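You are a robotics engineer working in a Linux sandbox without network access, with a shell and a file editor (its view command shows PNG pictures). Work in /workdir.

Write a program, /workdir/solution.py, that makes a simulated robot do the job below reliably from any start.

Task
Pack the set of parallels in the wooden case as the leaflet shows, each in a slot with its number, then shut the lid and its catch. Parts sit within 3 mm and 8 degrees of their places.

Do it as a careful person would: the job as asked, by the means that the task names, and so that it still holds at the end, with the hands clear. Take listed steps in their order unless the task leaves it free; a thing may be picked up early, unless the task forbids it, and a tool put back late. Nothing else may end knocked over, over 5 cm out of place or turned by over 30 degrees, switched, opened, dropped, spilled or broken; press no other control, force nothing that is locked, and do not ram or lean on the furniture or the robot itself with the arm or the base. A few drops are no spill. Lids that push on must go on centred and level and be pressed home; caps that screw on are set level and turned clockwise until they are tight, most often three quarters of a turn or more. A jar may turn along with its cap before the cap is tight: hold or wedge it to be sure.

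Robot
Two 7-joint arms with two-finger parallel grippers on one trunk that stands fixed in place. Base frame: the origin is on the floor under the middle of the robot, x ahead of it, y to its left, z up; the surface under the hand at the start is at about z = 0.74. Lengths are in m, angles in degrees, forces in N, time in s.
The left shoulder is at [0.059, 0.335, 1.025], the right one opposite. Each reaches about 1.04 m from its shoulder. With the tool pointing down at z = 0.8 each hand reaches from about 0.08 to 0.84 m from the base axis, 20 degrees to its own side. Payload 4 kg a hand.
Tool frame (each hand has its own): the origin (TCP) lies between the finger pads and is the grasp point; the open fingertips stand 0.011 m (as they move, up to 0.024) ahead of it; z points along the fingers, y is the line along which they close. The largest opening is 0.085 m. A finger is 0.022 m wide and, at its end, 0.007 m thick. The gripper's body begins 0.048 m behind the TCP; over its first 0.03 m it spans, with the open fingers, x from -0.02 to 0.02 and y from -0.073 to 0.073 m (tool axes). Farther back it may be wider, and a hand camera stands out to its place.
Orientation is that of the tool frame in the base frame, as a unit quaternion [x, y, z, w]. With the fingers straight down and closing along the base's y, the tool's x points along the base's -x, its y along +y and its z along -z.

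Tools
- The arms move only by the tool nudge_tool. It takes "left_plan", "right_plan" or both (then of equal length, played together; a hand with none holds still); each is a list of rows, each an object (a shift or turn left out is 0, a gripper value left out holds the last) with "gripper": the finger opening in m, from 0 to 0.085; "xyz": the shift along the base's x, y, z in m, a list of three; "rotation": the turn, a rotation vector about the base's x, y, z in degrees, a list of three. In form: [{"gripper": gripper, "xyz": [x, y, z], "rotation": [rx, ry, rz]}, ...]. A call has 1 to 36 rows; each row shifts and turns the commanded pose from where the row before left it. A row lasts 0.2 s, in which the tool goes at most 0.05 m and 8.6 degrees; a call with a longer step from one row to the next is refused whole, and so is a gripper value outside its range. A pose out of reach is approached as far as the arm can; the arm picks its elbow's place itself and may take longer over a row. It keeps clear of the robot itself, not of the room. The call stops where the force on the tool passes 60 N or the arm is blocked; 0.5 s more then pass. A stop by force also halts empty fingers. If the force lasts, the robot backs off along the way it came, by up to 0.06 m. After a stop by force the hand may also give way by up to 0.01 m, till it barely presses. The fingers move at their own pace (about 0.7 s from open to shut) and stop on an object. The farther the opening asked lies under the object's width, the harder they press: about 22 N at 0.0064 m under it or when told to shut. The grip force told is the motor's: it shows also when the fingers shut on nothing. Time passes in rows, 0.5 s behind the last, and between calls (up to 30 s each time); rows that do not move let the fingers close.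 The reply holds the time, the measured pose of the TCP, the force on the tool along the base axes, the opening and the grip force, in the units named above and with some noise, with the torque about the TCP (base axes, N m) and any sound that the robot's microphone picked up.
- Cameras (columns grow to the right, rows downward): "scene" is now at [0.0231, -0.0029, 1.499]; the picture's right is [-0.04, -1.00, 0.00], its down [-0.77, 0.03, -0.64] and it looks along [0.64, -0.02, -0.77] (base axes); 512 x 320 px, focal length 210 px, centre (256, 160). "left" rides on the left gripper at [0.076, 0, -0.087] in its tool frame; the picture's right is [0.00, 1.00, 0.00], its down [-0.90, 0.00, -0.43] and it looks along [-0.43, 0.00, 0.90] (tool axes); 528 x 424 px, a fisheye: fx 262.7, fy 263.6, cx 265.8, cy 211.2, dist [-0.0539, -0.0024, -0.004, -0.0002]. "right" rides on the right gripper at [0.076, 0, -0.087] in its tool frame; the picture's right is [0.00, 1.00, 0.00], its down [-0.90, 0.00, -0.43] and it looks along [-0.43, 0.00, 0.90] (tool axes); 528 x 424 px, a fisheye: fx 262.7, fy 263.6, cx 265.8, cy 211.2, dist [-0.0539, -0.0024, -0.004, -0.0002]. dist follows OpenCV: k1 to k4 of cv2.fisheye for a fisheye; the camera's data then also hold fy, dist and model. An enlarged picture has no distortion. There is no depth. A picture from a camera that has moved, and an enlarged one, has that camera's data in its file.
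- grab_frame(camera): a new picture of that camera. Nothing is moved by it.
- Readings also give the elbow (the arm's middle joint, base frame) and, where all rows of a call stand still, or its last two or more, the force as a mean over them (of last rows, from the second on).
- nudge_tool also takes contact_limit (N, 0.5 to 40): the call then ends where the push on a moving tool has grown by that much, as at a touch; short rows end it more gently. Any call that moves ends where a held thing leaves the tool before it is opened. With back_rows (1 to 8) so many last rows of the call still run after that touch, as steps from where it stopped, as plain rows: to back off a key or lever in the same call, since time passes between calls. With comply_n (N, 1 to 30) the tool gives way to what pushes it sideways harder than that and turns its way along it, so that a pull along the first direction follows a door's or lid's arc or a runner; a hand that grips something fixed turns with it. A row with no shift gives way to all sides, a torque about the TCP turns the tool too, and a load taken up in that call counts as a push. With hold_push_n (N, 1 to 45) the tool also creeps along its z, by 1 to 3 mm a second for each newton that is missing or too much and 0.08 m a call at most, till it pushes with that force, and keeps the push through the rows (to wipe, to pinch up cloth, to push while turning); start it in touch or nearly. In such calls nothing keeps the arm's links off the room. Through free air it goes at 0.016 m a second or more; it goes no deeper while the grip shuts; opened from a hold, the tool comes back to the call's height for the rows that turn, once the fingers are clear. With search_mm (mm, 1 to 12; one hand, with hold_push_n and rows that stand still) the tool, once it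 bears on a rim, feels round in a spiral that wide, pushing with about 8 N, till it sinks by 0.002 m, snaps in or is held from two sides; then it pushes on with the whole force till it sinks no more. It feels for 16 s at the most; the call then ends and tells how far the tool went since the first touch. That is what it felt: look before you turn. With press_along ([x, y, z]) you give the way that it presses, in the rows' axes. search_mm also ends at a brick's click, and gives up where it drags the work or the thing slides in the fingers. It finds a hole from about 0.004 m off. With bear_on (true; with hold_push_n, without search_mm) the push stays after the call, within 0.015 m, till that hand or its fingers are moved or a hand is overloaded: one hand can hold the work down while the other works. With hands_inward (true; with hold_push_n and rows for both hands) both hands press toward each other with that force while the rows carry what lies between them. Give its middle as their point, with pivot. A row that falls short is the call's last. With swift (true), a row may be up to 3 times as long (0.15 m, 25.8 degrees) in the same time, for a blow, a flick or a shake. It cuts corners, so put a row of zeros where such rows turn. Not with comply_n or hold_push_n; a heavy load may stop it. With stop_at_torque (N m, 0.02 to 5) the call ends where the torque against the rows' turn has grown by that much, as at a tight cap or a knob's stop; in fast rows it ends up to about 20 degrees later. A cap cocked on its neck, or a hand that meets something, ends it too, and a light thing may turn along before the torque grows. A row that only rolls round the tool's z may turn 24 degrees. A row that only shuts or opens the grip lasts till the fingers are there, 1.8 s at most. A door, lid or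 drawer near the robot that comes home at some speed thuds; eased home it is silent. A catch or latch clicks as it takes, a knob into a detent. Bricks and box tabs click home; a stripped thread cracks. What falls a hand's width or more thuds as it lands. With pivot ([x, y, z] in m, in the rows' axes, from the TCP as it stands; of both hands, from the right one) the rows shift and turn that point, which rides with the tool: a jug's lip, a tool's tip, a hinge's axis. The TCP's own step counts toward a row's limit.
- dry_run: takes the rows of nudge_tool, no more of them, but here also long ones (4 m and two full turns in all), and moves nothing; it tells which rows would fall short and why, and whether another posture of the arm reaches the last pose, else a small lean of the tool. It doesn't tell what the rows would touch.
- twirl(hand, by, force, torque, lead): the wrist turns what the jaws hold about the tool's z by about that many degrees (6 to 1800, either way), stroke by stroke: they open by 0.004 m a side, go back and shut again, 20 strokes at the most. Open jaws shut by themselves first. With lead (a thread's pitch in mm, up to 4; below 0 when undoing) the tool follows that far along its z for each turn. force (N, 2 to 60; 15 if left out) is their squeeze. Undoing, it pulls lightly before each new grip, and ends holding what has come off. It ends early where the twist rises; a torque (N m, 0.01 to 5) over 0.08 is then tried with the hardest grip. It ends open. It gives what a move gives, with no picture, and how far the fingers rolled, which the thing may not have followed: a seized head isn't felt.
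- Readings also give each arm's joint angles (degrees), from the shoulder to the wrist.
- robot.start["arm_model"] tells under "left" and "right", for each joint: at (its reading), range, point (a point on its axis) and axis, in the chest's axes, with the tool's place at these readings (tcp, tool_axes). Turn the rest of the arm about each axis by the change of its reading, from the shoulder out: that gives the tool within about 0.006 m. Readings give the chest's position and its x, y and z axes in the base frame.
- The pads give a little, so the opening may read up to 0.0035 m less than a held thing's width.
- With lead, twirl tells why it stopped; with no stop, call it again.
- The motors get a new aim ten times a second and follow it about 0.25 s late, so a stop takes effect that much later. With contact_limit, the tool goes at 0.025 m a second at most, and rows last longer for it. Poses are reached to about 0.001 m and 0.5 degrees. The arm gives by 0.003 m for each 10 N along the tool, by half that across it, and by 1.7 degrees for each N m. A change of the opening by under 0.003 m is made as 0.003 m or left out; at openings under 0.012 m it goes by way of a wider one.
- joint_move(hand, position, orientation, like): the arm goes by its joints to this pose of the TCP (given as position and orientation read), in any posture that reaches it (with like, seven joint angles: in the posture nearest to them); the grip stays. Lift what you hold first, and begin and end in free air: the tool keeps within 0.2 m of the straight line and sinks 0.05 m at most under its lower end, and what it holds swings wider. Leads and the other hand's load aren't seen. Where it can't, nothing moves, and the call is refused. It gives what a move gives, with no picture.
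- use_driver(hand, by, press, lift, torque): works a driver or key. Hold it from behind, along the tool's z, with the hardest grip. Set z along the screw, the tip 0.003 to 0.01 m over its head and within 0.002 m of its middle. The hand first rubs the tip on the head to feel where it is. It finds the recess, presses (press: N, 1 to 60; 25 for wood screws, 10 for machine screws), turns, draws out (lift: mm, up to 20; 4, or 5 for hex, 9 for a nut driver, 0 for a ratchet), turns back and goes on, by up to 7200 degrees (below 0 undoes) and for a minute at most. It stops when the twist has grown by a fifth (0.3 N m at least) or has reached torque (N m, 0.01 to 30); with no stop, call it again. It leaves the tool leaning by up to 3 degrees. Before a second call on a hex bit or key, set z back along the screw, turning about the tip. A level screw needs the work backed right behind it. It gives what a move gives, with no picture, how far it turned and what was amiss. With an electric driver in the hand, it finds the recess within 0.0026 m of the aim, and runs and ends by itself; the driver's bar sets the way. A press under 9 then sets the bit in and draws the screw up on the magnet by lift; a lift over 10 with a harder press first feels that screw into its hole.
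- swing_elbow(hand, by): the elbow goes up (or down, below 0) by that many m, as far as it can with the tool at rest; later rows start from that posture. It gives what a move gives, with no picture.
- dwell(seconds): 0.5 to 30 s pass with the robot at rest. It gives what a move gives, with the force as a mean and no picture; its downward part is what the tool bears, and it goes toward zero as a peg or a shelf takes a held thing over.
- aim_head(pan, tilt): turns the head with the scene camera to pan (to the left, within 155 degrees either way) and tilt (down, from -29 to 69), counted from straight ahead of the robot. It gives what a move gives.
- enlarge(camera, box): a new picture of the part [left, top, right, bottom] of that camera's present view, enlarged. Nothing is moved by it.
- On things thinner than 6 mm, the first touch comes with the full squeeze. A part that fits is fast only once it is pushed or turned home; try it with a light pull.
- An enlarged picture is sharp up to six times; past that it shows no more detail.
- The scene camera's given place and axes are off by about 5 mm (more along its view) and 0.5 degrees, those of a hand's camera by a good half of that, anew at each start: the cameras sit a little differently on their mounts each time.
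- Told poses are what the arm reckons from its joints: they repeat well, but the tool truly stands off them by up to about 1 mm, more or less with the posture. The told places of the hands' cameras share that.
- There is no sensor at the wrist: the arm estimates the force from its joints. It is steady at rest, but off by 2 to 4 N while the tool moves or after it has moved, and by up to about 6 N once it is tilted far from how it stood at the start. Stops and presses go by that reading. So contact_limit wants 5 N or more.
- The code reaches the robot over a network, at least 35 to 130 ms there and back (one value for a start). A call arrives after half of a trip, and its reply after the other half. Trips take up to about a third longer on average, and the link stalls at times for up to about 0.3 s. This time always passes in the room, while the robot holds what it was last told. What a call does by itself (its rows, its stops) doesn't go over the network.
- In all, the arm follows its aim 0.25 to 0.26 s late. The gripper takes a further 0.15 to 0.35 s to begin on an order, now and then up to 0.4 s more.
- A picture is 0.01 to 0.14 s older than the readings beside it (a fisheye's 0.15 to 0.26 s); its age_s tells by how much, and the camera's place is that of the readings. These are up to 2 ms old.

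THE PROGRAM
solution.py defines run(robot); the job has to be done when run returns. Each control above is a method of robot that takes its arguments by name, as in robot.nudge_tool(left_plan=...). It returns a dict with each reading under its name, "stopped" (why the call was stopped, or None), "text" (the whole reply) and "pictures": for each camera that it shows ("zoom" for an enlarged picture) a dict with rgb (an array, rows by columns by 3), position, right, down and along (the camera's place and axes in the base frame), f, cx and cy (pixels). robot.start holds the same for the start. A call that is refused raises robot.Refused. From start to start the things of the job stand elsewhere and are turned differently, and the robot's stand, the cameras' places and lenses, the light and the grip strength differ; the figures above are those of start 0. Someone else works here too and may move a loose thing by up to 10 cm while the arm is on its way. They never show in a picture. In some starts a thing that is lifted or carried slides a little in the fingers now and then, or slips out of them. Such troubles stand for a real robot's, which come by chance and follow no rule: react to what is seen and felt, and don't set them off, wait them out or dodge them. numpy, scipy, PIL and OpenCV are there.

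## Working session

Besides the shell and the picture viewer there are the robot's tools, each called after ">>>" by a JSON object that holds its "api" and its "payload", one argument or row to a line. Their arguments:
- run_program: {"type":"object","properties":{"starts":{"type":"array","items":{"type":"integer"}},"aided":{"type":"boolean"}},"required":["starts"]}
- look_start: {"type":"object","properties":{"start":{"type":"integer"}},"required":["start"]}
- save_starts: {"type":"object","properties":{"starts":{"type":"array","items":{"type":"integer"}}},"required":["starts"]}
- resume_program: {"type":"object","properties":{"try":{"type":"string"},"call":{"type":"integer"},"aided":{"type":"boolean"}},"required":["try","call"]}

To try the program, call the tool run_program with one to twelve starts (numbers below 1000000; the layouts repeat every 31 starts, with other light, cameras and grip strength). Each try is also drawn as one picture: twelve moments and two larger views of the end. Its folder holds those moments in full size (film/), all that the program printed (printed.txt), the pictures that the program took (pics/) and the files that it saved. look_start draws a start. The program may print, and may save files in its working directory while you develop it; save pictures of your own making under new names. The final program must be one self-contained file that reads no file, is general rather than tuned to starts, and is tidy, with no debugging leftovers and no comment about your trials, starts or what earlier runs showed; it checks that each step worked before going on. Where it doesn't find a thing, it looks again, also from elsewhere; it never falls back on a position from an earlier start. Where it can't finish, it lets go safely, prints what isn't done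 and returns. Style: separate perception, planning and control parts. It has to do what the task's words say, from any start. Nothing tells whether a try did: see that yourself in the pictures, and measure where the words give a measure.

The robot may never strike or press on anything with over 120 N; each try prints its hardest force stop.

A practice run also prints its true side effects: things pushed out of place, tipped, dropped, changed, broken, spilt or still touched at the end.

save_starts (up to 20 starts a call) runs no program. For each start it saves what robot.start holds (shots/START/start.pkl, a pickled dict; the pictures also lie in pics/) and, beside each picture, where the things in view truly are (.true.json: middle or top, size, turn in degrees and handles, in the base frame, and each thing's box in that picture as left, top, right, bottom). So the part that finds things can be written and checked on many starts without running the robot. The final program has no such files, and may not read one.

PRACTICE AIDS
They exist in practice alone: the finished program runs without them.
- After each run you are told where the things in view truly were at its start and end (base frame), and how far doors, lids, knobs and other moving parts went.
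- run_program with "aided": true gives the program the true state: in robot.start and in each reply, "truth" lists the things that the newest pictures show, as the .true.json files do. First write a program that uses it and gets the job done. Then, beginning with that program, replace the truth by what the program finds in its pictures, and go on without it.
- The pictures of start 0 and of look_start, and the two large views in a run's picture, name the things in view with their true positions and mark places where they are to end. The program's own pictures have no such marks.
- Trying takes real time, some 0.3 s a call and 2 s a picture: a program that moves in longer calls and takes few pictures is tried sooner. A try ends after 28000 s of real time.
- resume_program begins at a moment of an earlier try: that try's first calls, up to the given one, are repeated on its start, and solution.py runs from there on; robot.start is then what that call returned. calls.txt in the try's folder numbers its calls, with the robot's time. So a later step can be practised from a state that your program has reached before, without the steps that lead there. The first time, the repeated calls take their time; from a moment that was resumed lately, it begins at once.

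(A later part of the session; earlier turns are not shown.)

>>> {"api": "run_program", "payload": {
  "starts": [315,316,317,318,319,320,321,322,323,324,325,326]
}}

```text
start 315: the program ran to its end; ended at 881 s after 418 calls; force stops 0; side effects: none; picture: runs/042_start315/film.png
truly, at the start (base frame, m): wooden case middle [0.692, 0.086, 0.754], turned 178.0 degrees; steel parallel middle [0.536, 0.345, 0.76], turned -90.0 degrees; steel parallel middle [0.568, 0.345, 0.756], turned -90.0 degrees; steel parallel middle [0.6, 0.345, 0.766], turned -90.0 degrees; steel parallel middle [0.632, 0.345, 0.758], turned -90.0 degrees; steel parallel middle [0.664, 0.345, 0.764], turned -90.0 degrees; steel parallel middle [0.696, 0.345, 0.77], turned -90.0 degrees; steel parallel middle [0.728, 0.345, 0.762], turned -90.0 degrees; steel parallel middle [0.76, 0.345, 0.768], turned -90.0 degrees; steel parallel middle [0.536, -0.195, 0.758], turned -90.0 degrees; steel parallel middle [0.568, -0.195, 0.762], turned -90.0 degrees; steel parallel middle [0.6, -0.195, 0.756], turned -90.0 degrees; steel parallel middle [0.632, -0.195, 0.768], turned -90.0 degrees; steel parallel middle [0.664, -0.195, 0.76], turned -90.0 degrees; steel parallel middle [0.696, -0.195, 0.766], turned -90.0 degrees; steel parallel middle [0.728, -0.195, 0.77], turned -90.0 degrees
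truly, at the end (base frame, m): wooden case middle [0.692, 0.086, 0.754], turned 178.0 degrees; steel parallel middle [0.767, 0.114, 0.773], turned 178.0 degrees; steel parallel middle [0.769, 0.158, 0.769], turned 179.0 degrees; steel parallel middle [0.764, 0.048, 0.779], turned 178.0 degrees; steel parallel middle [0.768, 0.136, 0.771], turned 178.0 degrees; steel parallel middle [0.765, 0.07, 0.777], turned 178.0 degrees; steel parallel middle [0.764, 0.004, 0.783], turned 179.0 degrees; steel parallel middle [0.765, 0.092, 0.775], turned 178.0 degrees; steel parallel middle [0.765, 0.026, 0.781], turned 178.0 degrees; steel parallel middle [0.619, 0.096, 0.775], turned 178.0 degrees; steel parallel middle [0.621, 0.162, 0.769], turned 178.0 degrees; steel parallel middle [0.617, 0.03, 0.781], turned -2.0 degrees; steel parallel middle [0.619, 0.118, 0.773], turned 178.0 degrees; steel parallel middle [0.617, 0.052, 0.779], turned -2.0 degrees; steel parallel middle [0.616, 0.008, 0.783], turned 178.0 degrees; steel parallel middle [0.618, 0.074, 0.777], turned 178.0 degrees
Trouble: the oilstone is not where it was.

start 316: the program ran to its end; ended at 1080 s after 485 calls; force stops 0; side effects: none; picture: runs/042_start316/film.png
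truly, at the start (base frame, m): wooden case middle [0.669, -0.057, 0.754], turned -2.0 degrees; steel parallel middle [0.486, 0.295, 0.76], turned -90.0 degrees; steel parallel middle [0.518, 0.295, 0.756], turned -90.0 degrees; steel parallel middle [0.55, 0.295, 0.766], turned -90.0 degrees; steel parallel middle [0.582, 0.295, 0.758], turned -90.0 degrees; steel parallel middle [0.614, 0.295, 0.764], turned -90.0 degrees; steel parallel middle [0.646, 0.295, 0.77], turned -90.0 degrees; steel parallel middle [0.678, 0.295, 0.762], turned -90.0 degrees; steel parallel middle [0.71, 0.295, 0.768], turned -90.0 degrees; steel parallel middle [0.486, -0.245, 0.758], turned -90.0 degrees; steel parallel middle [0.518, -0.245, 0.762], turned -90.0 degrees; steel parallel middle [0.55, -0.245, 0.756], turned -90.0 degrees; steel parallel middle [0.582, -0.245, 0.768], turned -90.0 degrees; steel parallel middle [0.614, -0.245, 0.76], turned -90.0 degrees; steel parallel middle [0.646, -0.245, 0.766], turned -90.0 degrees; steel parallel middle [0.678, -0.245, 0.77], turned -90.0 degrees
truly, at the end (base frame, m): wooden case middle [0.67, -0.057, 0.754], turned -2.0 degrees; steel parallel middle [0.595, -0.084, 0.773], turned -2.0 degrees; steel parallel middle [0.593, -0.128, 0.769], turned -2.0 degrees; steel parallel middle [0.598, -0.019, 0.779], turned -2.0 degrees; steel parallel middle [0.594, -0.106, 0.771], turned -2.0 degrees; steel parallel middle [0.597, -0.041, 0.777], turned -2.0 degrees; steel parallel middle [0.747, 0.019, 0.783], turned 178.0 degrees; steel parallel middle [0.596, -0.062, 0.775], turned -2.0 degrees; steel parallel middle [0.747, -0.003, 0.781], turned -2.0 degrees; steel parallel middle [0.744, -0.069, 0.775], turned 178.0 degrees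; steel parallel middle [0.741, -0.134, 0.769], turned 178.0 degrees; steel parallel middle [0.599, 0.004, 0.781], turned 178.0 degrees; steel parallel middle [0.743, -0.09, 0.773], turned 178.0 degrees; steel parallel middle [0.744, -0.024, 0.779], turned 178.0 degrees; steel parallel middle [0.6, 0.026, 0.783], turned 178.0 degrees; steel parallel middle [0.743, -0.046, 0.777], turned 178.0 degrees
Trouble: the oil bottle slipped out of the fingers.
Trouble: the 46 mm parallel slipped out of the fingers.
Trouble: no clear way for the arm.
Trouble: the 46 mm parallel was laid down.

start 317: the program ran to its end; ended at 1455 s after 628 calls; force stops 0; side effects: none; picture: runs/042_start317/film.png
truly, at the start (base frame, m): wooden case middle [0.62, 0.006, 0.754], turned -12.0 degrees; steel parallel middle [0.486, 0.295, 0.76], turned -90.0 degrees; steel parallel middle [0.518, 0.295, 0.756], turned -90.0 degrees; steel parallel middle [0.55, 0.295, 0.766], turned -90.0 degrees; steel parallel middle [0.582, 0.295, 0.758], turned -90.0 degrees; steel parallel middle [0.614, 0.295, 0.764], turned -90.0 degrees; steel parallel middle [0.646, 0.295, 0.77], turned -90.0 degrees; steel parallel middle [0.678, 0.295, 0.762], turned -90.0 degrees; steel parallel middle [0.71, 0.295, 0.768], turned -90.0 degrees; steel parallel middle [0.486, -0.245, 0.758], turned -90.0 degrees; steel parallel middle [0.518, -0.245, 0.762], turned -90.0 degrees; steel parallel middle [0.55, -0.245, 0.756], turned -90.0 degrees; steel parallel middle [0.582, -0.245, 0.768], turned -90.0 degrees; steel parallel middle [0.614, -0.245, 0.76], turned -90.0 degrees; steel parallel middle [0.646, -0.245, 0.766], turned -90.0 degrees; steel parallel middle [0.678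, -0.245, 0.77], turned -90.0 degrees
truly, at the end (base frame, m): wooden case middle [0.621, 0.006, 0.754], turned -12.0 degrees; steel parallel middle [0.543, -0.009, 0.773], turned 168.0 degrees; steel parallel middle [0.534, -0.052, 0.769], turned 168.0 degrees; steel parallel middle [0.462, 0.125, 0.742], turned -107.0 degrees; steel parallel middle [0.538, -0.031, 0.771], turned 168.0 degrees; steel parallel middle [0.697, 0.005, 0.777], turned -12.0 degrees; steel parallel middle [0.709, 0.069, 0.783], turned 168.0 degrees; steel parallel middle [0.547, 0.012, 0.775], turned -12.0 degrees; steel parallel middle [0.705, 0.048, 0.781], turned -12.0 degrees; steel parallel middle [0.683, -0.06, 0.771], turned 168.0 degrees; steel parallel middle [0.692, -0.017, 0.775], turned 168.0 degrees; steel parallel middle [0.679, -0.082, 0.769], turned 168.0 degrees; steel parallel middle [0.56, 0.077, 0.781], turned 168.0 degrees; steel parallel middle [0.687, -0.038, 0.773], turned 168.0 degrees; steel parallel middle [0.646, -0.245, 0.766], turned -90.0 degrees; steel parallel middle [0.565, 0.099, 0.783], turned 169.0 degrees
Trouble: the 46 mm parallel slipped out of the fingers.
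Trouble: the 46 mm parallel had to be pushed.
Trouble: the 38 mm parallel slipped out of the fingers.
Trouble: the 38 mm parallel did not come between the fingers.
Trouble: the 38 mm parallel did not come between the fingers.
Trouble: the 38 mm parallel did not come between the fingers.
Trouble: the 38 mm parallel could not be packed.
Trouble: the 34 mm parallel slipped out of the fingers.
Trouble: the 26 mm parallel slipped out of the fingers.
Trouble: the 26 mm parallel had to be pushed.
Trouble: the 22 mm parallel slipped out of the fingers.
Trouble: the 38 mm parallel did not come between the fingers.
Trouble: the 38 mm parallel did not come between the fingers.
Trouble: the 38 mm parallel did not come between the fingers.
Trouble: the 38 mm parallel could not be packed.
Trouble: the 38 mm parallel did not come between the fingers.
Trouble: the 38 mm parallel did not come between the fingers.
Trouble: the 38 mm parallel did not come between the fingers.
Trouble: the 38 mm parallel could not be packed.
Stopped: there is an empty place for: 38 mm parallel. Not done: packing the parts; shutting the lid; shutting the catch.

start 318: the program ran to its end; ended at 1029 s after 474 calls; force stops 0; side effects: none; picture: runs/042_start318/film.png
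truly, at the start (base frame, m): wooden case middle [0.722, -0.113, 0.754], turned 150.0 degrees; steel parallel middle [0.486, 0.195, 0.76], turned -90.0 degrees; steel parallel middle [0.518, 0.195, 0.756], turned -90.0 degrees; steel parallel middle [0.55, 0.195, 0.766], turned -90.0 degrees; steel parallel middle [0.582, 0.195, 0.758], turned -90.0 degrees; steel parallel middle [0.614, 0.195, 0.764], turned -90.0 degrees; steel parallel middle [0.646, 0.195, 0.77], turned -90.0 degrees; steel parallel middle [0.678, 0.195, 0.762], turned -90.0 degrees; steel parallel middle [0.71, 0.195, 0.768], turned -90.0 degrees; steel parallel middle [0.486, -0.345, 0.758], turned -90.0 degrees; steel parallel middle [0.518, -0.345, 0.762], turned -90.0 degrees; steel parallel middle [0.55, -0.345, 0.756], turned -90.0 degrees; steel parallel middle [0.582, -0.345, 0.768], turned -90.0 degrees; steel parallel middle [0.614, -0.345, 0.76], turned -90.0 degrees; steel parallel middle [0.646, -0.345, 0.766], turned -90.0 degrees; steel parallel middle [0.678, -0.345, 0.77], turned -90.0 degrees
truly, at the end (base frame, m): wooden case middle [0.699, -0.089, 0.754], turned 151.0 degrees; steel parallel middle [0.649, -0.026, 0.773], turned -29.0 degrees; steel parallel middle [0.801, -0.06, 0.769], turned -29.0 degrees; steel parallel middle [0.748, -0.157, 0.779], turned 151.0 degrees; steel parallel middle [0.661, -0.008, 0.771], turned -29.0 degrees; steel parallel middle [0.628, -0.065, 0.777], turned -29.0 degrees; steel parallel middle [0.597, -0.123, 0.783], turned -29.0 degrees; steel parallel middle [0.638, -0.045, 0.775], turned -29.0 degrees; steel parallel middle [0.607, -0.104, 0.781], turned -29.0 degrees; oil phial middle [0.674, -0.137, 0.782], turned -18.0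 degrees; deburring stone middle [0.712, -0.066, 0.77], turned 151.0 degrees; light module middle [0.513, -0.6, 0.761], turned -90.0 degrees; guide bar middle [0.603, 0.509, 0.746], turned 0.0 degrees; light module middle [0.608, -0.6, 0.761], turned -90.0 degrees; guide bar middle [0.603, 0.561, 0.746], turned 0.0 degrees; light module middle [0.513, -0.69, 0.761], turned -90.0 degrees
Trouble: the oil bottle slipped out of the fingers.
Trouble: the oilstone had to be pushed.
Trouble: the 42 mm parallel slipped out of the fingers.

start 319: the program ran to its end; ended at 831 s after 396 calls; force stops 0; side effects: none; picture: runs/042_start319/film.png
truly, at the start (base frame, m): wooden case middle [0.62, 0.037, 0.754], turned -172.0 degrees; steel parallel middle [0.486, 0.295, 0.76], turned -90.0 degrees; steel parallel middle [0.518, 0.295, 0.756], turned -90.0 degrees; steel parallel middle [0.55, 0.295, 0.766], turned -90.0 degrees; steel parallel middle [0.582, 0.295, 0.758], turned -90.0 degrees; steel parallel middle [0.614, 0.295, 0.764], turned -90.0 degrees; steel parallel middle [0.646, 0.295, 0.77], turned -90.0 degrees; steel parallel middle [0.678, 0.295, 0.762], turned -90.0 degrees; steel parallel middle [0.71, 0.295, 0.768], turned -90.0 degrees; steel parallel middle [0.486, -0.245, 0.758], turned -90.0 degrees; steel parallel middle [0.518, -0.245, 0.762], turned -90.0 degrees; steel parallel middle [0.55, -0.245, 0.756], turned -90.0 degrees; steel parallel middle [0.582, -0.245, 0.768], turned -90.0 degrees; steel parallel middle [0.614, -0.245, 0.76], turned -90.0 degrees; steel parallel middle [0.646, -0.245, 0.766], turned -90.0 degrees; steel parallel middle [0.678, -0.245, 0.77], turned -90.0 degrees
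truly, at the end (base frame, m): wooden case middle [0.62, 0.037, 0.754], turned -172.0 degrees; steel parallel middle [0.69, 0.077, 0.773], turned 8.0 degrees; steel parallel middle [0.684, 0.121, 0.769], turned 8.0 degrees; steel parallel middle [0.553, -0.009, 0.779], turned 8.0 degrees; steel parallel middle [0.687, 0.099, 0.771], turned 8.0 degrees; steel parallel middle [0.696, 0.034, 0.777], turned 8.0 degrees; steel parallel middle [0.559, -0.053, 0.783], turned 8.0 degrees; steel parallel middle [0.692, 0.055, 0.775], turned 8.0 degrees; steel parallel middle [0.702, -0.01, 0.781], turned 8.0 degrees; oil phial middle [0.627, -0.017, 0.782], turned 114.0 degrees; deburring stone middle [0.617, 0.063, 0.77], turned 8.0 degrees; light module middle [0.513, -0.5, 0.761], turned -90.0 degrees; light module middle [0.513, -0.59, 0.761], turned -90.0 degrees; light module middle [0.608, -0.5, 0.761], turned -90.0 degrees; light module middle [0.608, -0.59, 0.761], turned -90.0 degrees; terminal housing middle [0.513, -0.68, 0.761], turned -90.0 degrees

start 320: the program ran to its end; ended at 943 s after 430 calls; force stops 0; side effects: none; picture: runs/042_start320/film.png
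truly, at the start (base frame, m): wooden case middle [0.684, -0.003, 0.754], turned 165.0 degrees; steel parallel middle [0.486, 0.295, 0.76], turned -90.0 degrees; steel parallel middle [0.518, 0.295, 0.756], turned -90.0 degrees; steel parallel middle [0.55, 0.295, 0.766], turned -90.0 degrees; steel parallel middle [0.582, 0.295, 0.758], turned -90.0 degrees; steel parallel middle [0.614, 0.295, 0.764], turned -90.0 degrees; steel parallel middle [0.646, 0.295, 0.77], turned -90.0 degrees; steel parallel middle [0.678, 0.295, 0.762], turned -90.0 degrees; steel parallel middle [0.71, 0.295, 0.768], turned -90.0 degrees; steel parallel middle [0.486, -0.245, 0.758], turned -90.0 degrees; steel parallel middle [0.518, -0.245, 0.762], turned -90.0 degrees; steel parallel middle [0.55, -0.245, 0.756], turned -90.0 degrees; steel parallel middle [0.582, -0.245, 0.768], turned -90.0 degrees; steel parallel middle [0.614, -0.245, 0.76], turned -90.0 degrees; steel parallel middle [0.646, -0.245, 0.766], turned -90.0 degrees; steel parallel middle [0.678, -0.245, 0.77], turned -90.0 degrees
truly, at the end (base frame, m): wooden case middle [0.661, -0.001, 0.754], turned 167.0 degrees; steel parallel middle [0.74, 0.012, 0.773], turned -13.0 degrees; steel parallel middle [0.749, 0.055, 0.769], turned -13.0 degrees; steel parallel middle [0.582, -0.019, 0.779], turned -13.0 degrees; steel parallel middle [0.744, 0.034, 0.771], turned -13.0 degrees; steel parallel middle [0.587, 0.002, 0.777], turned -13.0 degrees; steel parallel middle [0.716, -0.095, 0.783], turned -13.0 degrees; steel parallel middle [0.734, -0.009, 0.775], turned -13.0 degrees; steel parallel middle [0.721, -0.074, 0.781], turned -13.0 degrees; deburring stone middle [0.667, 0.025, 0.77], turned 167.0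 degrees; light module middle [0.513, -0.5, 0.761], turned -90.0 degrees; light module middle [0.513, -0.59, 0.761], turned -90.0 degrees; light module middle [0.608, -0.5, 0.761], turned -90.0 degrees; light module middle [0.608, -0.59, 0.761], turned -90.0 degrees; terminal housing middle [0.513, -0.68, 0.761], turned -90.0 degrees; guide bar middle [0.603, 0.609, 0.746], turned 0.0 degrees

start 321: the program ran to its end; ended at 1535 s after 657 calls; force stops 0; side effects: none; picture: runs/042_start321/film.png
truly, at the start (base frame, m): wooden case middle [0.616, 0.033, 0.754], turned 170.0 degrees; steel parallel middle [0.486, 0.345, 0.76], turned -90.0 degrees; steel parallel middle [0.518, 0.345, 0.756], turned -90.0 degrees; steel parallel middle [0.55, 0.345, 0.766], turned -90.0 degrees; steel parallel middle [0.582, 0.345, 0.758], turned -90.0 degrees; steel parallel middle [0.614, 0.345, 0.764], turned -90.0 degrees; steel parallel middle [0.646, 0.345, 0.77], turned -90.0 degrees; steel parallel middle [0.678, 0.345, 0.762], turned -90.0 degrees; steel parallel middle [0.71, 0.345, 0.768], turned -90.0 degrees; steel parallel middle [0.486, -0.195, 0.758], turned -90.0 degrees; steel parallel middle [0.518, -0.195, 0.762], turned -90.0 degrees; steel parallel middle [0.55, -0.195, 0.756], turned -90.0 degrees; steel parallel middle [0.582, -0.195, 0.768], turned -90.0 degrees; steel parallel middle [0.614, -0.195, 0.76], turned -90.0 degrees; steel parallel middle [0.646, -0.195, 0.766], turned -90.0 degrees; steel parallel middle [0.678, -0.195, 0.77], turned -90.0 degrees
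truly, at the end (base frame, m): wooden case middle [0.617, 0.054, 0.754], turned 170.0 degrees; steel parallel middle [0.694, 0.072, 0.773], turned 171.0 degrees; steel parallel middle [0.703, 0.115, 0.769], turned 171.0 degrees; steel parallel middle [0.685, 0.007, 0.779], turned 170.0 degrees; steel parallel middle [0.7, 0.094, 0.771], turned 170.0 degrees; steel parallel middle [0.689, 0.028, 0.777], turned 170.0 degrees; steel parallel middle [0.678, -0.036, 0.783], turned 171.0 degrees; steel parallel middle [0.691, 0.051, 0.775], turned 171.0 degrees; steel parallel middle [0.681, -0.015, 0.781], turned 171.0 degrees; steel parallel middle [0.533, -0.012, 0.781], turned -9.0 degrees; oil phial middle [0.609, 0.0, 0.782], turned 174.0 degrees; deburring stone middle [0.622, 0.08, 0.77], turned -10.0 degrees; light module middle [0.513, -0.45, 0.761], turned -90.0 degrees; light module middle [0.513, -0.54, 0.761], turned -90.0 degrees; terminal housing middle [0.513, -0.63, 0.761], turned -90.0 degrees; light module middle [0.608, -0.45, 0.761], turned -90.0 degrees
Trouble: the oil bottle slipped out of the fingers.
Trouble: the oilstone slipped out of the fingers.
Trouble: the 46 mm parallel did not come between the fingers.
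Trouble: the 46 mm parallel is not in its place.
Trouble: the 46 mm parallel is not in its place.
Trouble: the 46 mm parallel had to be pushed.
Trouble: the 46 mm parallel had to be pushed.
Trouble: the 34 mm parallel does not sit right in its place.

start 322: the program ran to its end; ended at 1065 s after 485 calls; force stops 0; side effects: none; picture: runs/042_start322/film.png
truly, at the start (base frame, m): wooden case middle [0.597, -0.014, 0.754], turned -7.0 degrees; steel parallel middle [0.486, 0.295, 0.76], turned -90.0 degrees; steel parallel middle [0.518, 0.295, 0.756], turned -90.0 degrees; steel parallel middle [0.55, 0.295, 0.766], turned -90.0 degrees; steel parallel middle [0.582, 0.295, 0.758], turned -90.0 degrees; steel parallel middle [0.614, 0.295, 0.764], turned -90.0 degrees; steel parallel middle [0.646, 0.295, 0.77], turned -90.0 degrees; steel parallel middle [0.678, 0.295, 0.762], turned -90.0 degrees; steel parallel middle [0.71, 0.295, 0.768], turned -90.0 degrees; steel parallel middle [0.486, -0.245, 0.758], turned -90.0 degrees; steel parallel middle [0.518, -0.245, 0.762], turned -90.0 degrees; steel parallel middle [0.55, -0.245, 0.756], turned -90.0 degrees; steel parallel middle [0.582, -0.245, 0.768], turned -90.0 degrees; steel parallel middle [0.614, -0.245, 0.76], turned -90.0 degrees; steel parallel middle [0.646, -0.245, 0.766], turned -90.0 degrees; steel parallel middle [0.678, -0.245, 0.77], turned -90.0 degrees
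truly, at the end (base frame, m): wooden case middle [0.597, -0.014, 0.754], turned -7.0 degrees; steel parallel middle [0.521, -0.035, 0.773], turned -7.0 degrees; steel parallel middle [0.516, -0.079, 0.769], turned -7.0 degrees; steel parallel middle [0.675, 0.012, 0.779], turned -7.0 degrees; steel parallel middle [0.518, -0.057, 0.771], turned -7.0 degrees; steel parallel middle [0.527, 0.009, 0.777], turned -7.0 degrees; steel parallel middle [0.682, 0.055, 0.783], turned -7.0 degrees; steel parallel middle [0.524, -0.013, 0.775], turned -7.0 degrees; steel parallel middle [0.677, 0.034, 0.781], turned -7.0 degrees; steel parallel middle [0.671, -0.032, 0.775], turned 173.0 degrees; steel parallel middle [0.662, -0.097, 0.769], turned 173.0 degrees; steel parallel middle [0.532, 0.052, 0.781], turned 173.0 degrees; steel parallel middle [0.668, -0.054, 0.773], turned 173.0 degrees; steel parallel middle [0.529, 0.03, 0.779], turned 173.0 degrees; steel parallel middle [0.535, 0.074, 0.783], turned 173.0 degrees; steel parallel middle [0.673, -0.01, 0.777], turned 173.0 degrees
Trouble: the oilstone slipped out of the fingers.
Trouble: the 34 mm parallel slipped out of the fingers.
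Trouble: the 18 mm parallel slipped out of the fingers.

start 323: the program ran to its end; ended at 929 s after 424 calls; force stops 0; side effects: none; picture: runs/042_start323/film.png
truly, at the start (base frame, m): wooden case middle [0.664, 0.036, 0.754], turned 176.0 degrees; steel parallel middle [0.486, 0.295, 0.76], turned -90.0 degrees; steel parallel middle [0.518, 0.295, 0.756], turned -90.0 degrees; steel parallel middle [0.55, 0.295, 0.766], turned -90.0 degrees; steel parallel middle [0.582, 0.295, 0.758], turned -90.0 degrees; steel parallel middle [0.614, 0.295, 0.764], turned -90.0 degrees; steel parallel middle [0.646, 0.295, 0.77], turned -90.0 degrees; steel parallel middle [0.678, 0.295, 0.762], turned -90.0 degrees; steel parallel middle [0.71, 0.295, 0.768], turned -90.0 degrees; steel parallel middle [0.486, -0.245, 0.758], turned -90.0 degrees; steel parallel middle [0.518, -0.245, 0.762], turned -90.0 degrees; steel parallel middle [0.55, -0.245, 0.756], turned -90.0 degrees; steel parallel middle [0.582, -0.245, 0.768], turned -90.0 degrees; steel parallel middle [0.614, -0.245, 0.76], turned -90.0 degrees; steel parallel middle [0.646, -0.245, 0.766], turned -90.0 degrees; steel parallel middle [0.678, -0.245, 0.77], turned -90.0 degrees
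truly, at the end (base frame, m): wooden case middle [0.664, 0.036, 0.754], turned 176.0 degrees; steel parallel middle [0.741, 0.062, 0.773], turned -4.0 degrees; steel parallel middle [0.744, 0.105, 0.769], turned -4.0 degrees; steel parallel middle [0.589, 0.005, 0.779], turned -4.0 degrees; steel parallel middle [0.743, 0.083, 0.771], turned -4.0 degrees; steel parallel middle [0.737, 0.018, 0.777], turned -4.0 degrees; steel parallel middle [0.586, -0.038, 0.783], turned -4.0 degrees; steel parallel middle [0.739, 0.04, 0.775], turned -4.0 degrees; steel parallel middle [0.588, -0.017, 0.781], turned -4.0 degrees; steel parallel middle [0.592, 0.049, 0.775], turned -4.0 degrees; steel parallel middle [0.734, -0.026, 0.781], turned 176.0 degrees; oil phial middle [0.661, -0.019, 0.782], turned -178.0 degrees; deburring stone middle [0.666, 0.061, 0.77], turned -4.0 degrees; light module middle [0.513, -0.5, 0.761], turned -90.0 degrees; light module middle [0.513, -0.59, 0.761], turned -90.0 degrees; light module middle [0.608, -0.5, 0.761], turned -90.0 degrees
Trouble: the 42 mm parallel slipped out of the fingers.

start 324: the program ran to its end; ended at 832 s after 420 calls; force stops 0; side effects: none; picture: runs/042_start324/film.png
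truly, at the start (base frame, m): wooden case middle [0.636, -0.011, 0.754], turned 103.0 degrees; steel parallel middle [0.486, 0.295, 0.76], turned -90.0 degrees; steel parallel middle [0.518, 0.295, 0.756], turned -90.0 degrees; steel parallel middle [0.55, 0.295, 0.766], turned -90.0 degrees; steel parallel middle [0.582, 0.295, 0.758], turned -90.0 degrees; steel parallel middle [0.614, 0.295, 0.764], turned -90.0 degrees; steel parallel middle [0.646, 0.295, 0.77], turned -90.0 degrees; steel parallel middle [0.678, 0.295, 0.762], turned -90.0 degrees; steel parallel middle [0.71, 0.295, 0.768], turned -90.0 degrees; steel parallel middle [0.486, -0.245, 0.758], turned -90.0 degrees; steel parallel middle [0.518, -0.245, 0.762], turned -90.0 degrees; steel parallel middle [0.55, -0.245, 0.756], turned -90.0 degrees; steel parallel middle [0.582, -0.245, 0.768], turned -90.0 degrees; steel parallel middle [0.614, -0.245, 0.76], turned -90.0 degrees; steel parallel middle [0.646, -0.245, 0.766], turned -90.0 degrees; steel parallel middle [0.678, -0.245, 0.77], turned -90.0 degrees
truly, at the end (base frame, m): wooden case middle [0.636, 0.013, 0.754], turned 104.0 degrees; steel parallel middle [0.647, 0.091, 0.773], turned -76.0 degrees; steel parallel middle [0.726, -0.041, 0.769], turned -76.0 degrees; steel parallel middle [0.583, 0.076, 0.779], turned -76.0 degrees; steel parallel middle [0.669, 0.097, 0.771], turned -76.0 degrees; steel parallel middle [0.605, 0.08, 0.777], turned -76.0 degrees; steel parallel middle [0.577, -0.079, 0.783], turned -76.0 degrees; steel parallel middle [0.626, 0.086, 0.775], turned -76.0 degrees; steel parallel middle [0.562, 0.07, 0.781], turned -76.0 degrees; steel parallel middle [0.662, -0.056, 0.775], turned 104.0 degrees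; steel parallel middle [0.69, 0.102, 0.769], turned -76.0 degrees; steel parallel middle [0.598, -0.072, 0.781], turned 104.0 degrees; steel parallel middle [0.683, -0.051, 0.773], turned -76.0 degrees; steel parallel middle [0.619, -0.067, 0.779], turned -76.0 degrees; steel parallel middle [0.541, 0.066, 0.783], turned -76.0 degrees; steel parallel middle [0.641, -0.062, 0.777], turned -76.0 degrees
Trouble: the 34 mm parallel slipped out of the fingers.

start 325: the program ran to its end; ended at 947 s after 460 calls; force stops 0; side effects: none; picture: runs/042_start325/film.png
truly, at the start (base frame, m): wooden case middle [0.609, 0.131, 0.754], turned 93.0 degrees; steel parallel middle [0.486, 0.345, 0.76], turned -90.0 degrees; steel parallel middle [0.518, 0.345, 0.756], turned -90.0 degrees; steel parallel middle [0.55, 0.345, 0.766], turned -90.0 degrees; steel parallel middle [0.582, 0.345, 0.758], turned -90.0 degrees; steel parallel middle [0.614, 0.345, 0.764], turned -90.0 degrees; steel parallel middle [0.646, 0.345, 0.77], turned -90.0 degrees; steel parallel middle [0.678, 0.345, 0.762], turned -90.0 degrees; steel parallel middle [0.71, 0.345, 0.768], turned -90.0 degrees; steel parallel middle [0.486, -0.195, 0.758], turned -90.0 degrees; steel parallel middle [0.518, -0.195, 0.762], turned -90.0 degrees; steel parallel middle [0.55, -0.195, 0.756], turned -90.0 degrees; steel parallel middle [0.582, -0.195, 0.768], turned -90.0 degrees; steel parallel middle [0.614, -0.195, 0.76], turned -90.0 degrees; steel parallel middle [0.646, -0.195, 0.766], turned -90.0 degrees; steel parallel middle [0.678, -0.195, 0.77], turned -90.0 degrees
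truly, at the end (base frame, m): wooden case middle [0.587, 0.107, 0.754], turned 92.0 degrees; steel parallel middle [0.615, 0.181, 0.773], turned 92.0 degrees; steel parallel middle [0.659, 0.182, 0.769], turned 92.0 degrees; steel parallel middle [0.549, 0.179, 0.779], turned 92.0 degrees; steel parallel middle [0.637, 0.182, 0.771], turned 92.0 degrees; steel parallel middle [0.571, 0.179, 0.777], turned 92.0 degrees; steel parallel middle [0.51, 0.03, 0.783], turned 92.0 degrees; steel parallel middle [0.593, 0.18, 0.775], turned 92.0 degrees; steel parallel middle [0.527, 0.178, 0.781], turned 92.0 degrees; steel parallel middle [0.641, 0.033, 0.771], turned -88.0 degrees; steel parallel middle [0.597, 0.034, 0.775], turned -88.0 degrees; steel parallel middle [0.663, 0.035, 0.769], turned -88.0 degrees; steel parallel middle [0.531, 0.032, 0.781], turned -88.0 degrees; steel parallel middle [0.619, 0.034, 0.773], turned -88.0 degrees; steel parallel middle [0.553, 0.032, 0.779], turned -88.0 degrees; steel parallel middle [0.506, 0.179, 0.783], turned -88.0 degrees
Trouble: the 22 mm parallel slipped out of the fingers.
Trouble: the 18 mm parallel slipped out of the fingers.

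start 326: the program ran to its end; ended at 787 s after 393 calls; force stops 0; side effects: none; picture: runs/042_start326/film.png
truly, at the start (base frame, m): wooden case middle [0.629, -0.022, 0.754], turned -25.0 degrees; steel parallel middle [0.486, 0.295, 0.76], turned -90.0 degrees; steel parallel middle [0.518, 0.295, 0.756], turned -90.0 degrees; steel parallel middle [0.55, 0.295, 0.766], turned -90.0 degrees; steel parallel middle [0.582, 0.295, 0.758], turned -90.0 degrees; steel parallel middle [0.614, 0.295, 0.764], turned -90.0 degrees; steel parallel middle [0.646, 0.295, 0.77], turned -90.0 degrees; steel parallel middle [0.678, 0.295, 0.762], turned -90.0 degrees; steel parallel middle [0.71, 0.295, 0.768], turned -90.0 degrees; steel parallel middle [0.486, -0.245, 0.758], turned -90.0 degrees; steel parallel middle [0.518, -0.245, 0.762], turned -90.0 degrees; steel parallel middle [0.55, -0.245, 0.756], turned -90.0 degrees; steel parallel middle [0.582, -0.245, 0.768], turned -90.0 degrees; steel parallel middle [0.614, -0.245, 0.76], turned -90.0 degrees; steel parallel middle [0.646, -0.245, 0.766], turned -90.0 degrees; steel parallel middle [0.678, -0.245, 0.77], turned -90.0 degrees
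truly, at the end (base frame, m): wooden case middle [0.629, -0.022, 0.754], turned -25.0 degrees; steel parallel middle [0.55, -0.018, 0.773], turned -25.0 degrees; steel parallel middle [0.71, -0.02, 0.779], turned -25.0 degrees; steel parallel middle [0.541, -0.038, 0.771], turned 155.0 degrees; steel parallel middle [0.569, 0.022, 0.777], turned 155.0 degrees; steel parallel middle [0.729, 0.019, 0.783], turned -25.0 degrees; steel parallel middle [0.559, 0.002, 0.775], turned -25.0 degrees; steel parallel middle [0.72, -0.001, 0.781], turned -25.0 degrees; steel parallel middle [0.675, -0.101, 0.771], turned 155.0 degrees; steel parallel middle [0.692, -0.06, 0.775], turned 155.0 degrees; steel parallel middle [0.665, -0.121, 0.769], turned 155.0 degrees; steel parallel middle [0.587, 0.062, 0.781], turned 155.0 degrees; steel parallel middle [0.684, -0.081, 0.773], turned 155.0 degrees; steel parallel middle [0.578, 0.042, 0.779], turned 155.0 degrees; steel parallel middle [0.597, 0.082, 0.783], turned 155.0 degrees; steel parallel middle [0.703, -0.041, 0.777], turned 155.0 degrees
```

```bash
cd /workdir; grep -n "TROUBLE\|!!\|PUSH\|STOPPED\|FOUND\|TAKE 38\|pinch" runs/042_start317/log.txt | cut -c1-230 | sed -n 1,90p
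```

```text
24:  79.3 v013 FOUND oilstone near [ 0.7113 -0.3543] 4 moved ['34', '46']
25: 112.9 v017 FOUND oilstone near [ 0.68  -0.245] 4 moved []
27: 128.7 v021 FOUND oil bottle near [0.6814 0.421 ] 4 moved []
29: 138.4 v022   pinch 0.0127 [1.2 1.  1.6]
41: 174.8 v026   pinch 0.016 [ 0.3 -0.9  3.1]
54: 207.3 v030   pinch 0.004 [ 0.7 -2.   1.6]
66: 243.5 v034   pinch 0.004 [2.  0.3 0.8]
67: 248.3 v034 TROUBLE the 46 mm parallel slipped out of the fingers
80: 261.1 v038 FOUND 46 mm parallel near [0.6451 0.2995] 4 moved ['30']
81: 290.9 v038 PUSH behind [ 0. 47.  0.] tool z [-0.   -0.34 -0.94] went [ 0. 47. -0.] [ 0.6 -1.   1.5]
82: 292.1 v038 TROUBLE the 46 mm parallel had to be pushed
89: 302.2 v042 FOUND 46 mm parallel near [0.6632 0.3331] 4 moved []
91: 320.5 v043   pinch 0.046 [-0.9 -1.3 -0.2]
93: 342.6 v044   pinch 0.004 [-0.2 -3.5  1.3]
108: 399.7 v048   pinch 0.004 [ 0.1 -0.8  2.3]
121: 435.7 v052   pinch 0.004 [0.9 0.7 1.5]
132: 472.8 v056 TAKE 38 mm parallel left [0.4, -0.3, -0.0, 0.0, -0.0, -0.1] 0.68 cost 0.98 grip [0.0, 0.0, 3.9]
133: 476.2 v056   pinch 0.004 [0.1 0.7 1. ]
134: 482.6 v056 !! left stopped in row 18 (left hand): the held thing left the tool; the commanded pose is now the measured one [] False [ 64.7  34.1  36.  120.6 -43.4  16.1 -74.8]
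135: 484.0 v056 TROUBLE the 38 mm parallel slipped out of the fingers
142: 504.3 v060 FOUND 38 mm parallel near [0.4513 0.0752] 4 moved []
149: 532.1 v064 FOUND 38 mm parallel near [0.4622 0.1253] 4 moved []
150: 548.8 v065 TAKE 38 mm parallel left [0.2, -0.1, -0.3, -0.0, 0.0, 0.0] 0.77 cost 3.96 grip [-3.9, 22.3, -19.0]
151: 552.7 v065 TROUBLE the 38 mm parallel did not come between the fingers
158: 573.5 v069 FOUND 38 mm parallel near [0.4801 0.12  ] 4 moved []
159: 588.5 v070 TAKE 38 mm parallel left [0.0, -0.0, -0.3, 0.0, -0.0, 0.0] 0.78 cost 3.96 grip [-3.9, 22.3, -19.0]
160: 593.0 v070 TROUBLE the 38 mm parallel did not come between the fingers
167: 614.3 v074 FOUND 38 mm parallel near [0.48   0.1199] 4 moved []
168: 630.3 v075 TAKE 38 mm parallel left [0.4, -0.1, -0.1, 0.0, -0.0, 0.0] 0.77 cost 3.96 grip [-3.9, 22.3, -19.0]
169: 634.2 v075 TROUBLE the 38 mm parallel did not come between the fingers
176: 655.0 v079 FOUND 38 mm parallel near [0.4802 0.1202] 4 moved []
177: 655.0 v079 TROUBLE the 38 mm parallel could not be packed
179: 675.6 v080   pinch 0.004 [ 0.3 -1.1  1.4]
191: 709.6 v084   pinch 0.004 [ 0.7 -0.4  2.8]
192: 713.9 v084 !! left stopped in row 4 (left hand): the held thing left the tool; the commanded pose is now the measured one [] False [  2.8  45.9  10.5  77.8 -14.   56.9  96. ]
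193: 715.2 v084 TROUBLE the 34 mm parallel slipped out of the fingers
206: 728.7 v088 FOUND 34 mm parallel near [0.6289 0.3351] 4 moved ['30']
207: 751.5 v092 FOUND 34 mm parallel near [0.6807 0.2946] 4 moved []
209: 758.5 v093   pinch 0.004 [-0.4  0.3  1.1]
221: 798.7 v097   pinch 0.004 [-1.6  1.1  2.8]
233: 837.2 v101   pinch 0.004 [-1.7 -1.7  1.5]
245: 868.1 v105   pinch 0.004 [ 1.2 -1.   1.4]
257: 901.4 v109   pinch 0.004 [0.6 1.6 2.6]
258: 904.9 v109 TROUBLE the 26 mm parallel slipped out of the fingers
265: 919.6 v113 FOUND 26 mm parallel near [0.4857 0.2954] 4 moved []
267: 939.0 v113 PUSH drag [-0. 30.  0.] tool z [-0.24  0.24 -0.94] went [-1. 30. -7.] [ 0.9 -0.3  2. ]
268: 940.2 v113 TROUBLE the 26 mm parallel had to be pushed
275: 951.2 v117 FOUND 26 mm parallel near [0.4951 0.3184] 4 moved []
277: 965.9 v118   pinch 0.026 [1.1 0.4 1.8]
279: 984.8 v119   pinch 0.004 [-1.5 -2.3  2. ]
292:1021.8 v123   pinch 0.004 [ 0.2 -1.5  1.9]
304:1055.0 v127   pinch 0.004 [-0.5 -2.2  2.4]
305:1057.6 v127 !! left stopped in row 3 (left hand): the held thing left the tool; the commanded pose is now the measured one [] False [ 17.   44.8  22.3  89.2 -20.3  50.  -77.6]
306:1058.9 v127 TROUBLE the 22 mm parallel slipped out of the fingers
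313:1070.7 v131 FOUND 22 mm parallel near [0.582  0.2948] 4 moved []
315:1090.0 v132   pinch 0.004 [1.2 2.3 1.2]
327:1124.6 v136   pinch 0.004 [-0.1 -1.   1.3]
339:1160.4 v140   pinch 0.004 [ 0.7 -0.5  1.3]
350:1193.0 v144 TAKE 38 mm parallel left [0.1, -0.1, -0.5, -0.0, -0.0, 0.0] 0.78 cost 4.1 grip [-3.9, 22.3, -19.0]
351:1196.9 v144 TROUBLE the 38 mm parallel did not come between the fingers
359:1220.1 v148 FOUND 38 mm parallel near [0.4798 0.12  ] 4 moved []
361:1234.7 v149 TAKE 38 mm parallel left [0.2, -0.1, -0.4, -0.0, 0.1, 0.0] 0.78 cost 4.1 grip [-3.9, 22.3, -19.0]
362:1240.5 v149 TROUBLE the 38 mm parallel did not come between the fingers
370:1263.5 v153 FOUND 38 mm parallel near [0.4799 0.12  ] 4 moved []
372:1279.2 v154 TAKE 38 mm parallel left [0.2, -0.0, -0.4, -0.0, 0.1, 0.0] 0.78 cost 4.1 grip [-3.9, 22.3, -19.0]
373:1285.1 v154 TROUBLE the 38 mm parallel did not come between the fingers
381:1308.2 v158 FOUND 38 mm parallel near [0.4799 0.1197] 4 moved []
382:1308.2 v158 TROUBLE the 38 mm parallel could not be packed
384:1324.0 v159 TAKE 38 mm parallel left [0.1, -0.1, -0.4, -0.0, 0.0, 0.0] 0.77 cost 4.1 grip [-3.9, 22.3, -19.0]
385:1329.6 v159 TROUBLE the 38 mm parallel did not come between the fingers
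393:1352.4 v163 FOUND 38 mm parallel near [0.4799 0.1197] 4 moved []
395:1367.9 v164 TAKE 38 mm parallel left [0.4, -0.0, -0.4, -0.0, 0.1, 0.0] 0.78 cost 4.1 grip [-3.9, 22.3, -19.0]
396:1373.5 v164 TROUBLE the 38 mm parallel did not come between the fingers
404:1396.4 v168 FOUND 38 mm parallel near [0.4801 0.12  ] 4 moved []
406:1412.2 v169 TAKE 38 mm parallel left [0.1, -0.0, -0.4, -0.0, 0.0, 0.0] 0.78 cost 4.1 grip [-3.9, 22.3, -19.0]
407:1418.2 v169 TROUBLE the 38 mm parallel did not come between the fingers
415:1441.2 v173 FOUND 38 mm parallel near [0.4799 0.1198] 4 moved []
416:1441.2 v173 TROUBLE the 38 mm parallel could not be packed
417:1441.2 v173 STOPPED there is an empty place for: 38 mm parallel
```

```bash
cd /workdir && grep -n "TROUBLE\|!!\|PUSH\|STOPPED\|FOUND\|TAKE 46" runs/042_start321/log.txt | cut -c1-260; echo; grep -n "TROUBLE\|!!\|PUSH\|STOPPED\|FOUND\|TAKE 46" runs/042_start316/log.txt | cut -c1-260; cat dev/log.py | head -60
```

```text
11:  93.9 v013 FOUND oilstone near [ 0.5163 -0.3005] 4 moved []
13: 116.0 v017 FOUND oil bottle near [0.6757 0.2497] 4 moved []
16: 131.5 v018 !! left stopped in row 10 (left hand): the held thing left the tool; the commanded pose is now the measured one [] False [ 25.3  53.6  -4.6  55.5   4.   71.  -25.8]
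17: 133.0 v018 TROUBLE the oil bottle slipped out of the fingers
19: 154.8 v022 FOUND oil bottle near [0.6242 0.039 ] 4 moved []
20: 184.9 v026 FOUND oil bottle near [0.6395 0.095 ] 4 moved []
35: 235.1 v031 !! right stopped in row 5 (right hand): the held thing left the tool; the commanded pose is now the measured one [] False [  2.5  49.4  -1.6  78.1   1.4  52.6 -23.4]
36: 236.7 v031 TROUBLE the oilstone slipped out of the fingers
55: 247.6 v035 FOUND oilstone near [ 0.627  -0.2948] 4 moved ['34', '46']
63: 297.0 v039 FOUND oilstone near [ 0.5763 -0.3018] 4 moved []
88: 377.8 v049 TAKE 46 mm parallel right [0.4, -0.0, -0.0, 0.0, 0.0, 0.0] 0.58 cost 2.17 grip [0.0, 0.0, 11.9]
90: 384.7 v049 TROUBLE the 46 mm parallel did not come between the fingers
103: 397.4 v053 FOUND 46 mm parallel near [ 0.7099 -0.195 ] 4 moved ['34']
104: 423.6 v054 TAKE 46 mm parallel right [-0.2, -0.5, 0.1, -0.0, -0.1, -0.1] 0.58 cost 1.18 grip [0.0, 0.0, 11.9]
118: 460.7 v058 TROUBLE the 46 mm parallel is not in its place
125: 478.8 v062 FOUND 46 mm parallel near [ 0.5314 -0.0106] 4 moved []
126: 497.8 v063 TAKE 46 mm parallel left [0.8, -2.7, -0.0, -0.0, 0.0, 0.3] 0.52 cost 0.97 grip [-4.2, 0.0, 3.6]
140: 523.8 v067 TROUBLE the 46 mm parallel is not in its place
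147: 548.9 v071 FOUND 46 mm parallel near [ 0.5311 -0.0112] 4 moved []
148: 569.1 v072 TAKE 46 mm parallel left [0.2, -0.0, -0.1, -0.0, -0.0, -0.1] 0.56 cost 0.64 grip [-4.2, 0.0, 3.6]
160: 634.2 v075 PUSH behind [145. -24.   0.] tool z [ 0.37 -0.52 -0.77] went [145. -25.  -0.] [ 3.  -0.1  4.4]
161: 635.5 v075 TROUBLE the 46 mm parallel had to be pushed
168: 648.7 v079 FOUND 46 mm parallel near [ 0.6466 -0.0402] 4 moved []
175: 675.6 v083 FOUND 46 mm parallel near [0.687  0.0299] 4 moved []
185: 714.7 v088 FOUND 46 mm parallel near [0.5234 0.5735] 4 moved []
193: 740.5 v092 FOUND 46 mm parallel near [0.6841 0.574 ] 4 moved []
204: 789.9 v100 FOUND 46 mm parallel near [0.5829 0.5683] 4 moved []
214: 826.2 v107 FOUND 46 mm parallel near [0.5482 0.0182] 4 moved []
216: 845.8 v107 PUSH behind [46. -8.  0.] tool z [-0.11 -0.63 -0.77] went [ 9. -2.  0.] [-1.2 -0.3  0.9]
217: 847.1 v107 TROUBLE the 46 mm parallel had to be pushed
224: 871.7 v111 FOUND 46 mm parallel near [ 0.5382 -0.0227] 4 moved []
225: 883.2 v112 TAKE 46 mm parallel right [-0.0, -0.2, -0.1, -0.0, 0.0, -0.1] 0.65 cost 1.01 grip [-4.2, 0.0, 11.6]
299:1107.0 v136 TROUBLE the 34 mm parallel does not sit right in its place
426:1528.2 v178 !! left None ['heard: click'] False [ 12.8  53.7   1.8  71.6 -10.9  54.9 -86.1]

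9:  80.5 v013 FOUND oilstone near [ 0.6513 -0.3595] 4 moved []
11: 110.6 v017 FOUND oil bottle near [0.4477 0.46  ] 4 moved []
14: 127.3 v018 !! left stopped in row 6 (left hand): the held thing left the tool; the commanded pose is now the measured one [] False [  3.8  38.6   5.1  90.3   8.7  52.7 -93.1]
15: 128.9 v018 TROUBLE the oil bottle slipped out of the fingers
16: 145.0 v022 FOUND oil bottle near [0.5611 0.3779] 4 moved []
17: 161.0 v026 FOUND oil bottle near [0.4771 0.413 ] 4 moved []
45: 259.5 v036 TAKE 46 mm parallel right [0.2, -0.1, -0.1, -0.0, -0.0, 0.1] 0.6 cost 0.72 grip [-4.2, 0.0, 3.6]
58: 296.1 v040 TAKE 46 mm parallel left [0.2, -0.4, -0.2, -0.0, -0.0, 0.0] 0.74 cost 1.0 grip [-8.2, 0.0, 2.5]
60: 308.1 v040 !! left stopped in row 18 (left hand): the held thing left the tool; the commanded pose is now the measured one [] False [ 50.3  30.9  17.5 118.3   8.5  15.4  47.9]
61: 309.5 v040 TROUBLE the 46 mm parallel slipped out of the fingers
68: 331.0 v044 FOUND 46 mm parallel near [0.4656 0.0945] 4 moved []
81: 361.2 v048 FOUND 46 mm parallel near [0.481 0.164] 4 moved ['18']
82: 390.8 v049 TAKE 46 mm parallel right [-1.0, 0.0, 1.2, -0.0, -0.4, -0.0] 0.72 cost 3.58 grip [-16.0, 19.6, -23.0]
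84: 395.0 v049 TROUBLE no clear way for the arm
85: 407.3 v049 TROUBLE the 46 mm parallel was laid down
92: 426.0 v053 FOUND 46 mm parallel near [0.54  0.177] 4 moved []
93: 446.6 v054 TAKE 46 mm parallel right [-1.3, -0.1, 0.7, -0.0, -0.3, 0.0] 0.77 cost 4.29 grip [-3.7, 21.2, -23.0]
96: 466.9 v055 TAKE 46 mm parallel left [0.0, 1.3, -0.6, 0.1, -0.3, 0.3] 0.52 cost 1.85 grip [-40.2, 0.0, 2.5]
283:1073.7 v115 !! right None ['heard: click'] False [ 14.8  56.2   8.4  66.1 -17.3  57.7  86.4]

import pickle, time
np.set_printoptions(precision=4, suppress=True, linewidth=200, legacy='1.25')
LOG = {'file': open('log.txt', 'w', buffering=1), 'n': -2, 'time': 0.0}


def show(frame):
    if frame is None: return None
    return np.r_[frame.p / MM, Rotation.from_matrix(frame.R).as_rotvec(degrees=True)].round(1).tolist()


def log(*words, picture=None, arm=None, reply=None, plan=None, job=None, **_):
    if job is not None: LOG['job'] = job
    if plan is not None and LOG.get('plans'): words = ('plan', plan)
    if reply is not None:
        LOG['time'] = reply['time_s']
        heard = [l for l in reply['text'].split('\n') if 'heard' in l]
        stop = reply['stopped'] and 'changed by as much' not in reply['stopped']
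        if stop or heard or 'out of reach' in reply['text']:
            words = ('!!', arm.hand, reply['stopped'], heard, 'out of reach' in reply['text'] and 'OUT OF REACH', arm.read('joint angles'))
    if picture is not None:
        LOG['n'] += 1
        meta = {k: v for k, v in picture.items() if k != 'rgb'}
        job = LOG.get('job'); b = job and job.bench
        state = b and dict(case=(b.case.p, b.case.R), top=(b.top.frame.p, b.top.half), racks=[(r.p, r.R) for r in b.racks], lid=b.lid, leaflets=[(l.frame.p, l.frame.R, l.half) for l in b.leaflets],
                           parts=[(p.kind.name, p.frame.p, p.frame.R, p.seat) for p in b.parts])
        load = arm.load and (arm.load.kind.name, arm.load.frame.p, arm.load.frame.R)
        if LOG['n'] > 0:
            pickle.dump((meta, arm.hand, (arm.tool.p, arm.tool.R), (arm.mount.p, arm.mount.R), arm.tint, arm.opening, state, load), open(f'v{LOG["n"]:03d}.pkl', 'wb'))
    if words:
        print(f'{LOG["time"]:6.1f} v{LOG["n"]:03d}', *words, file=LOG['file'])
```

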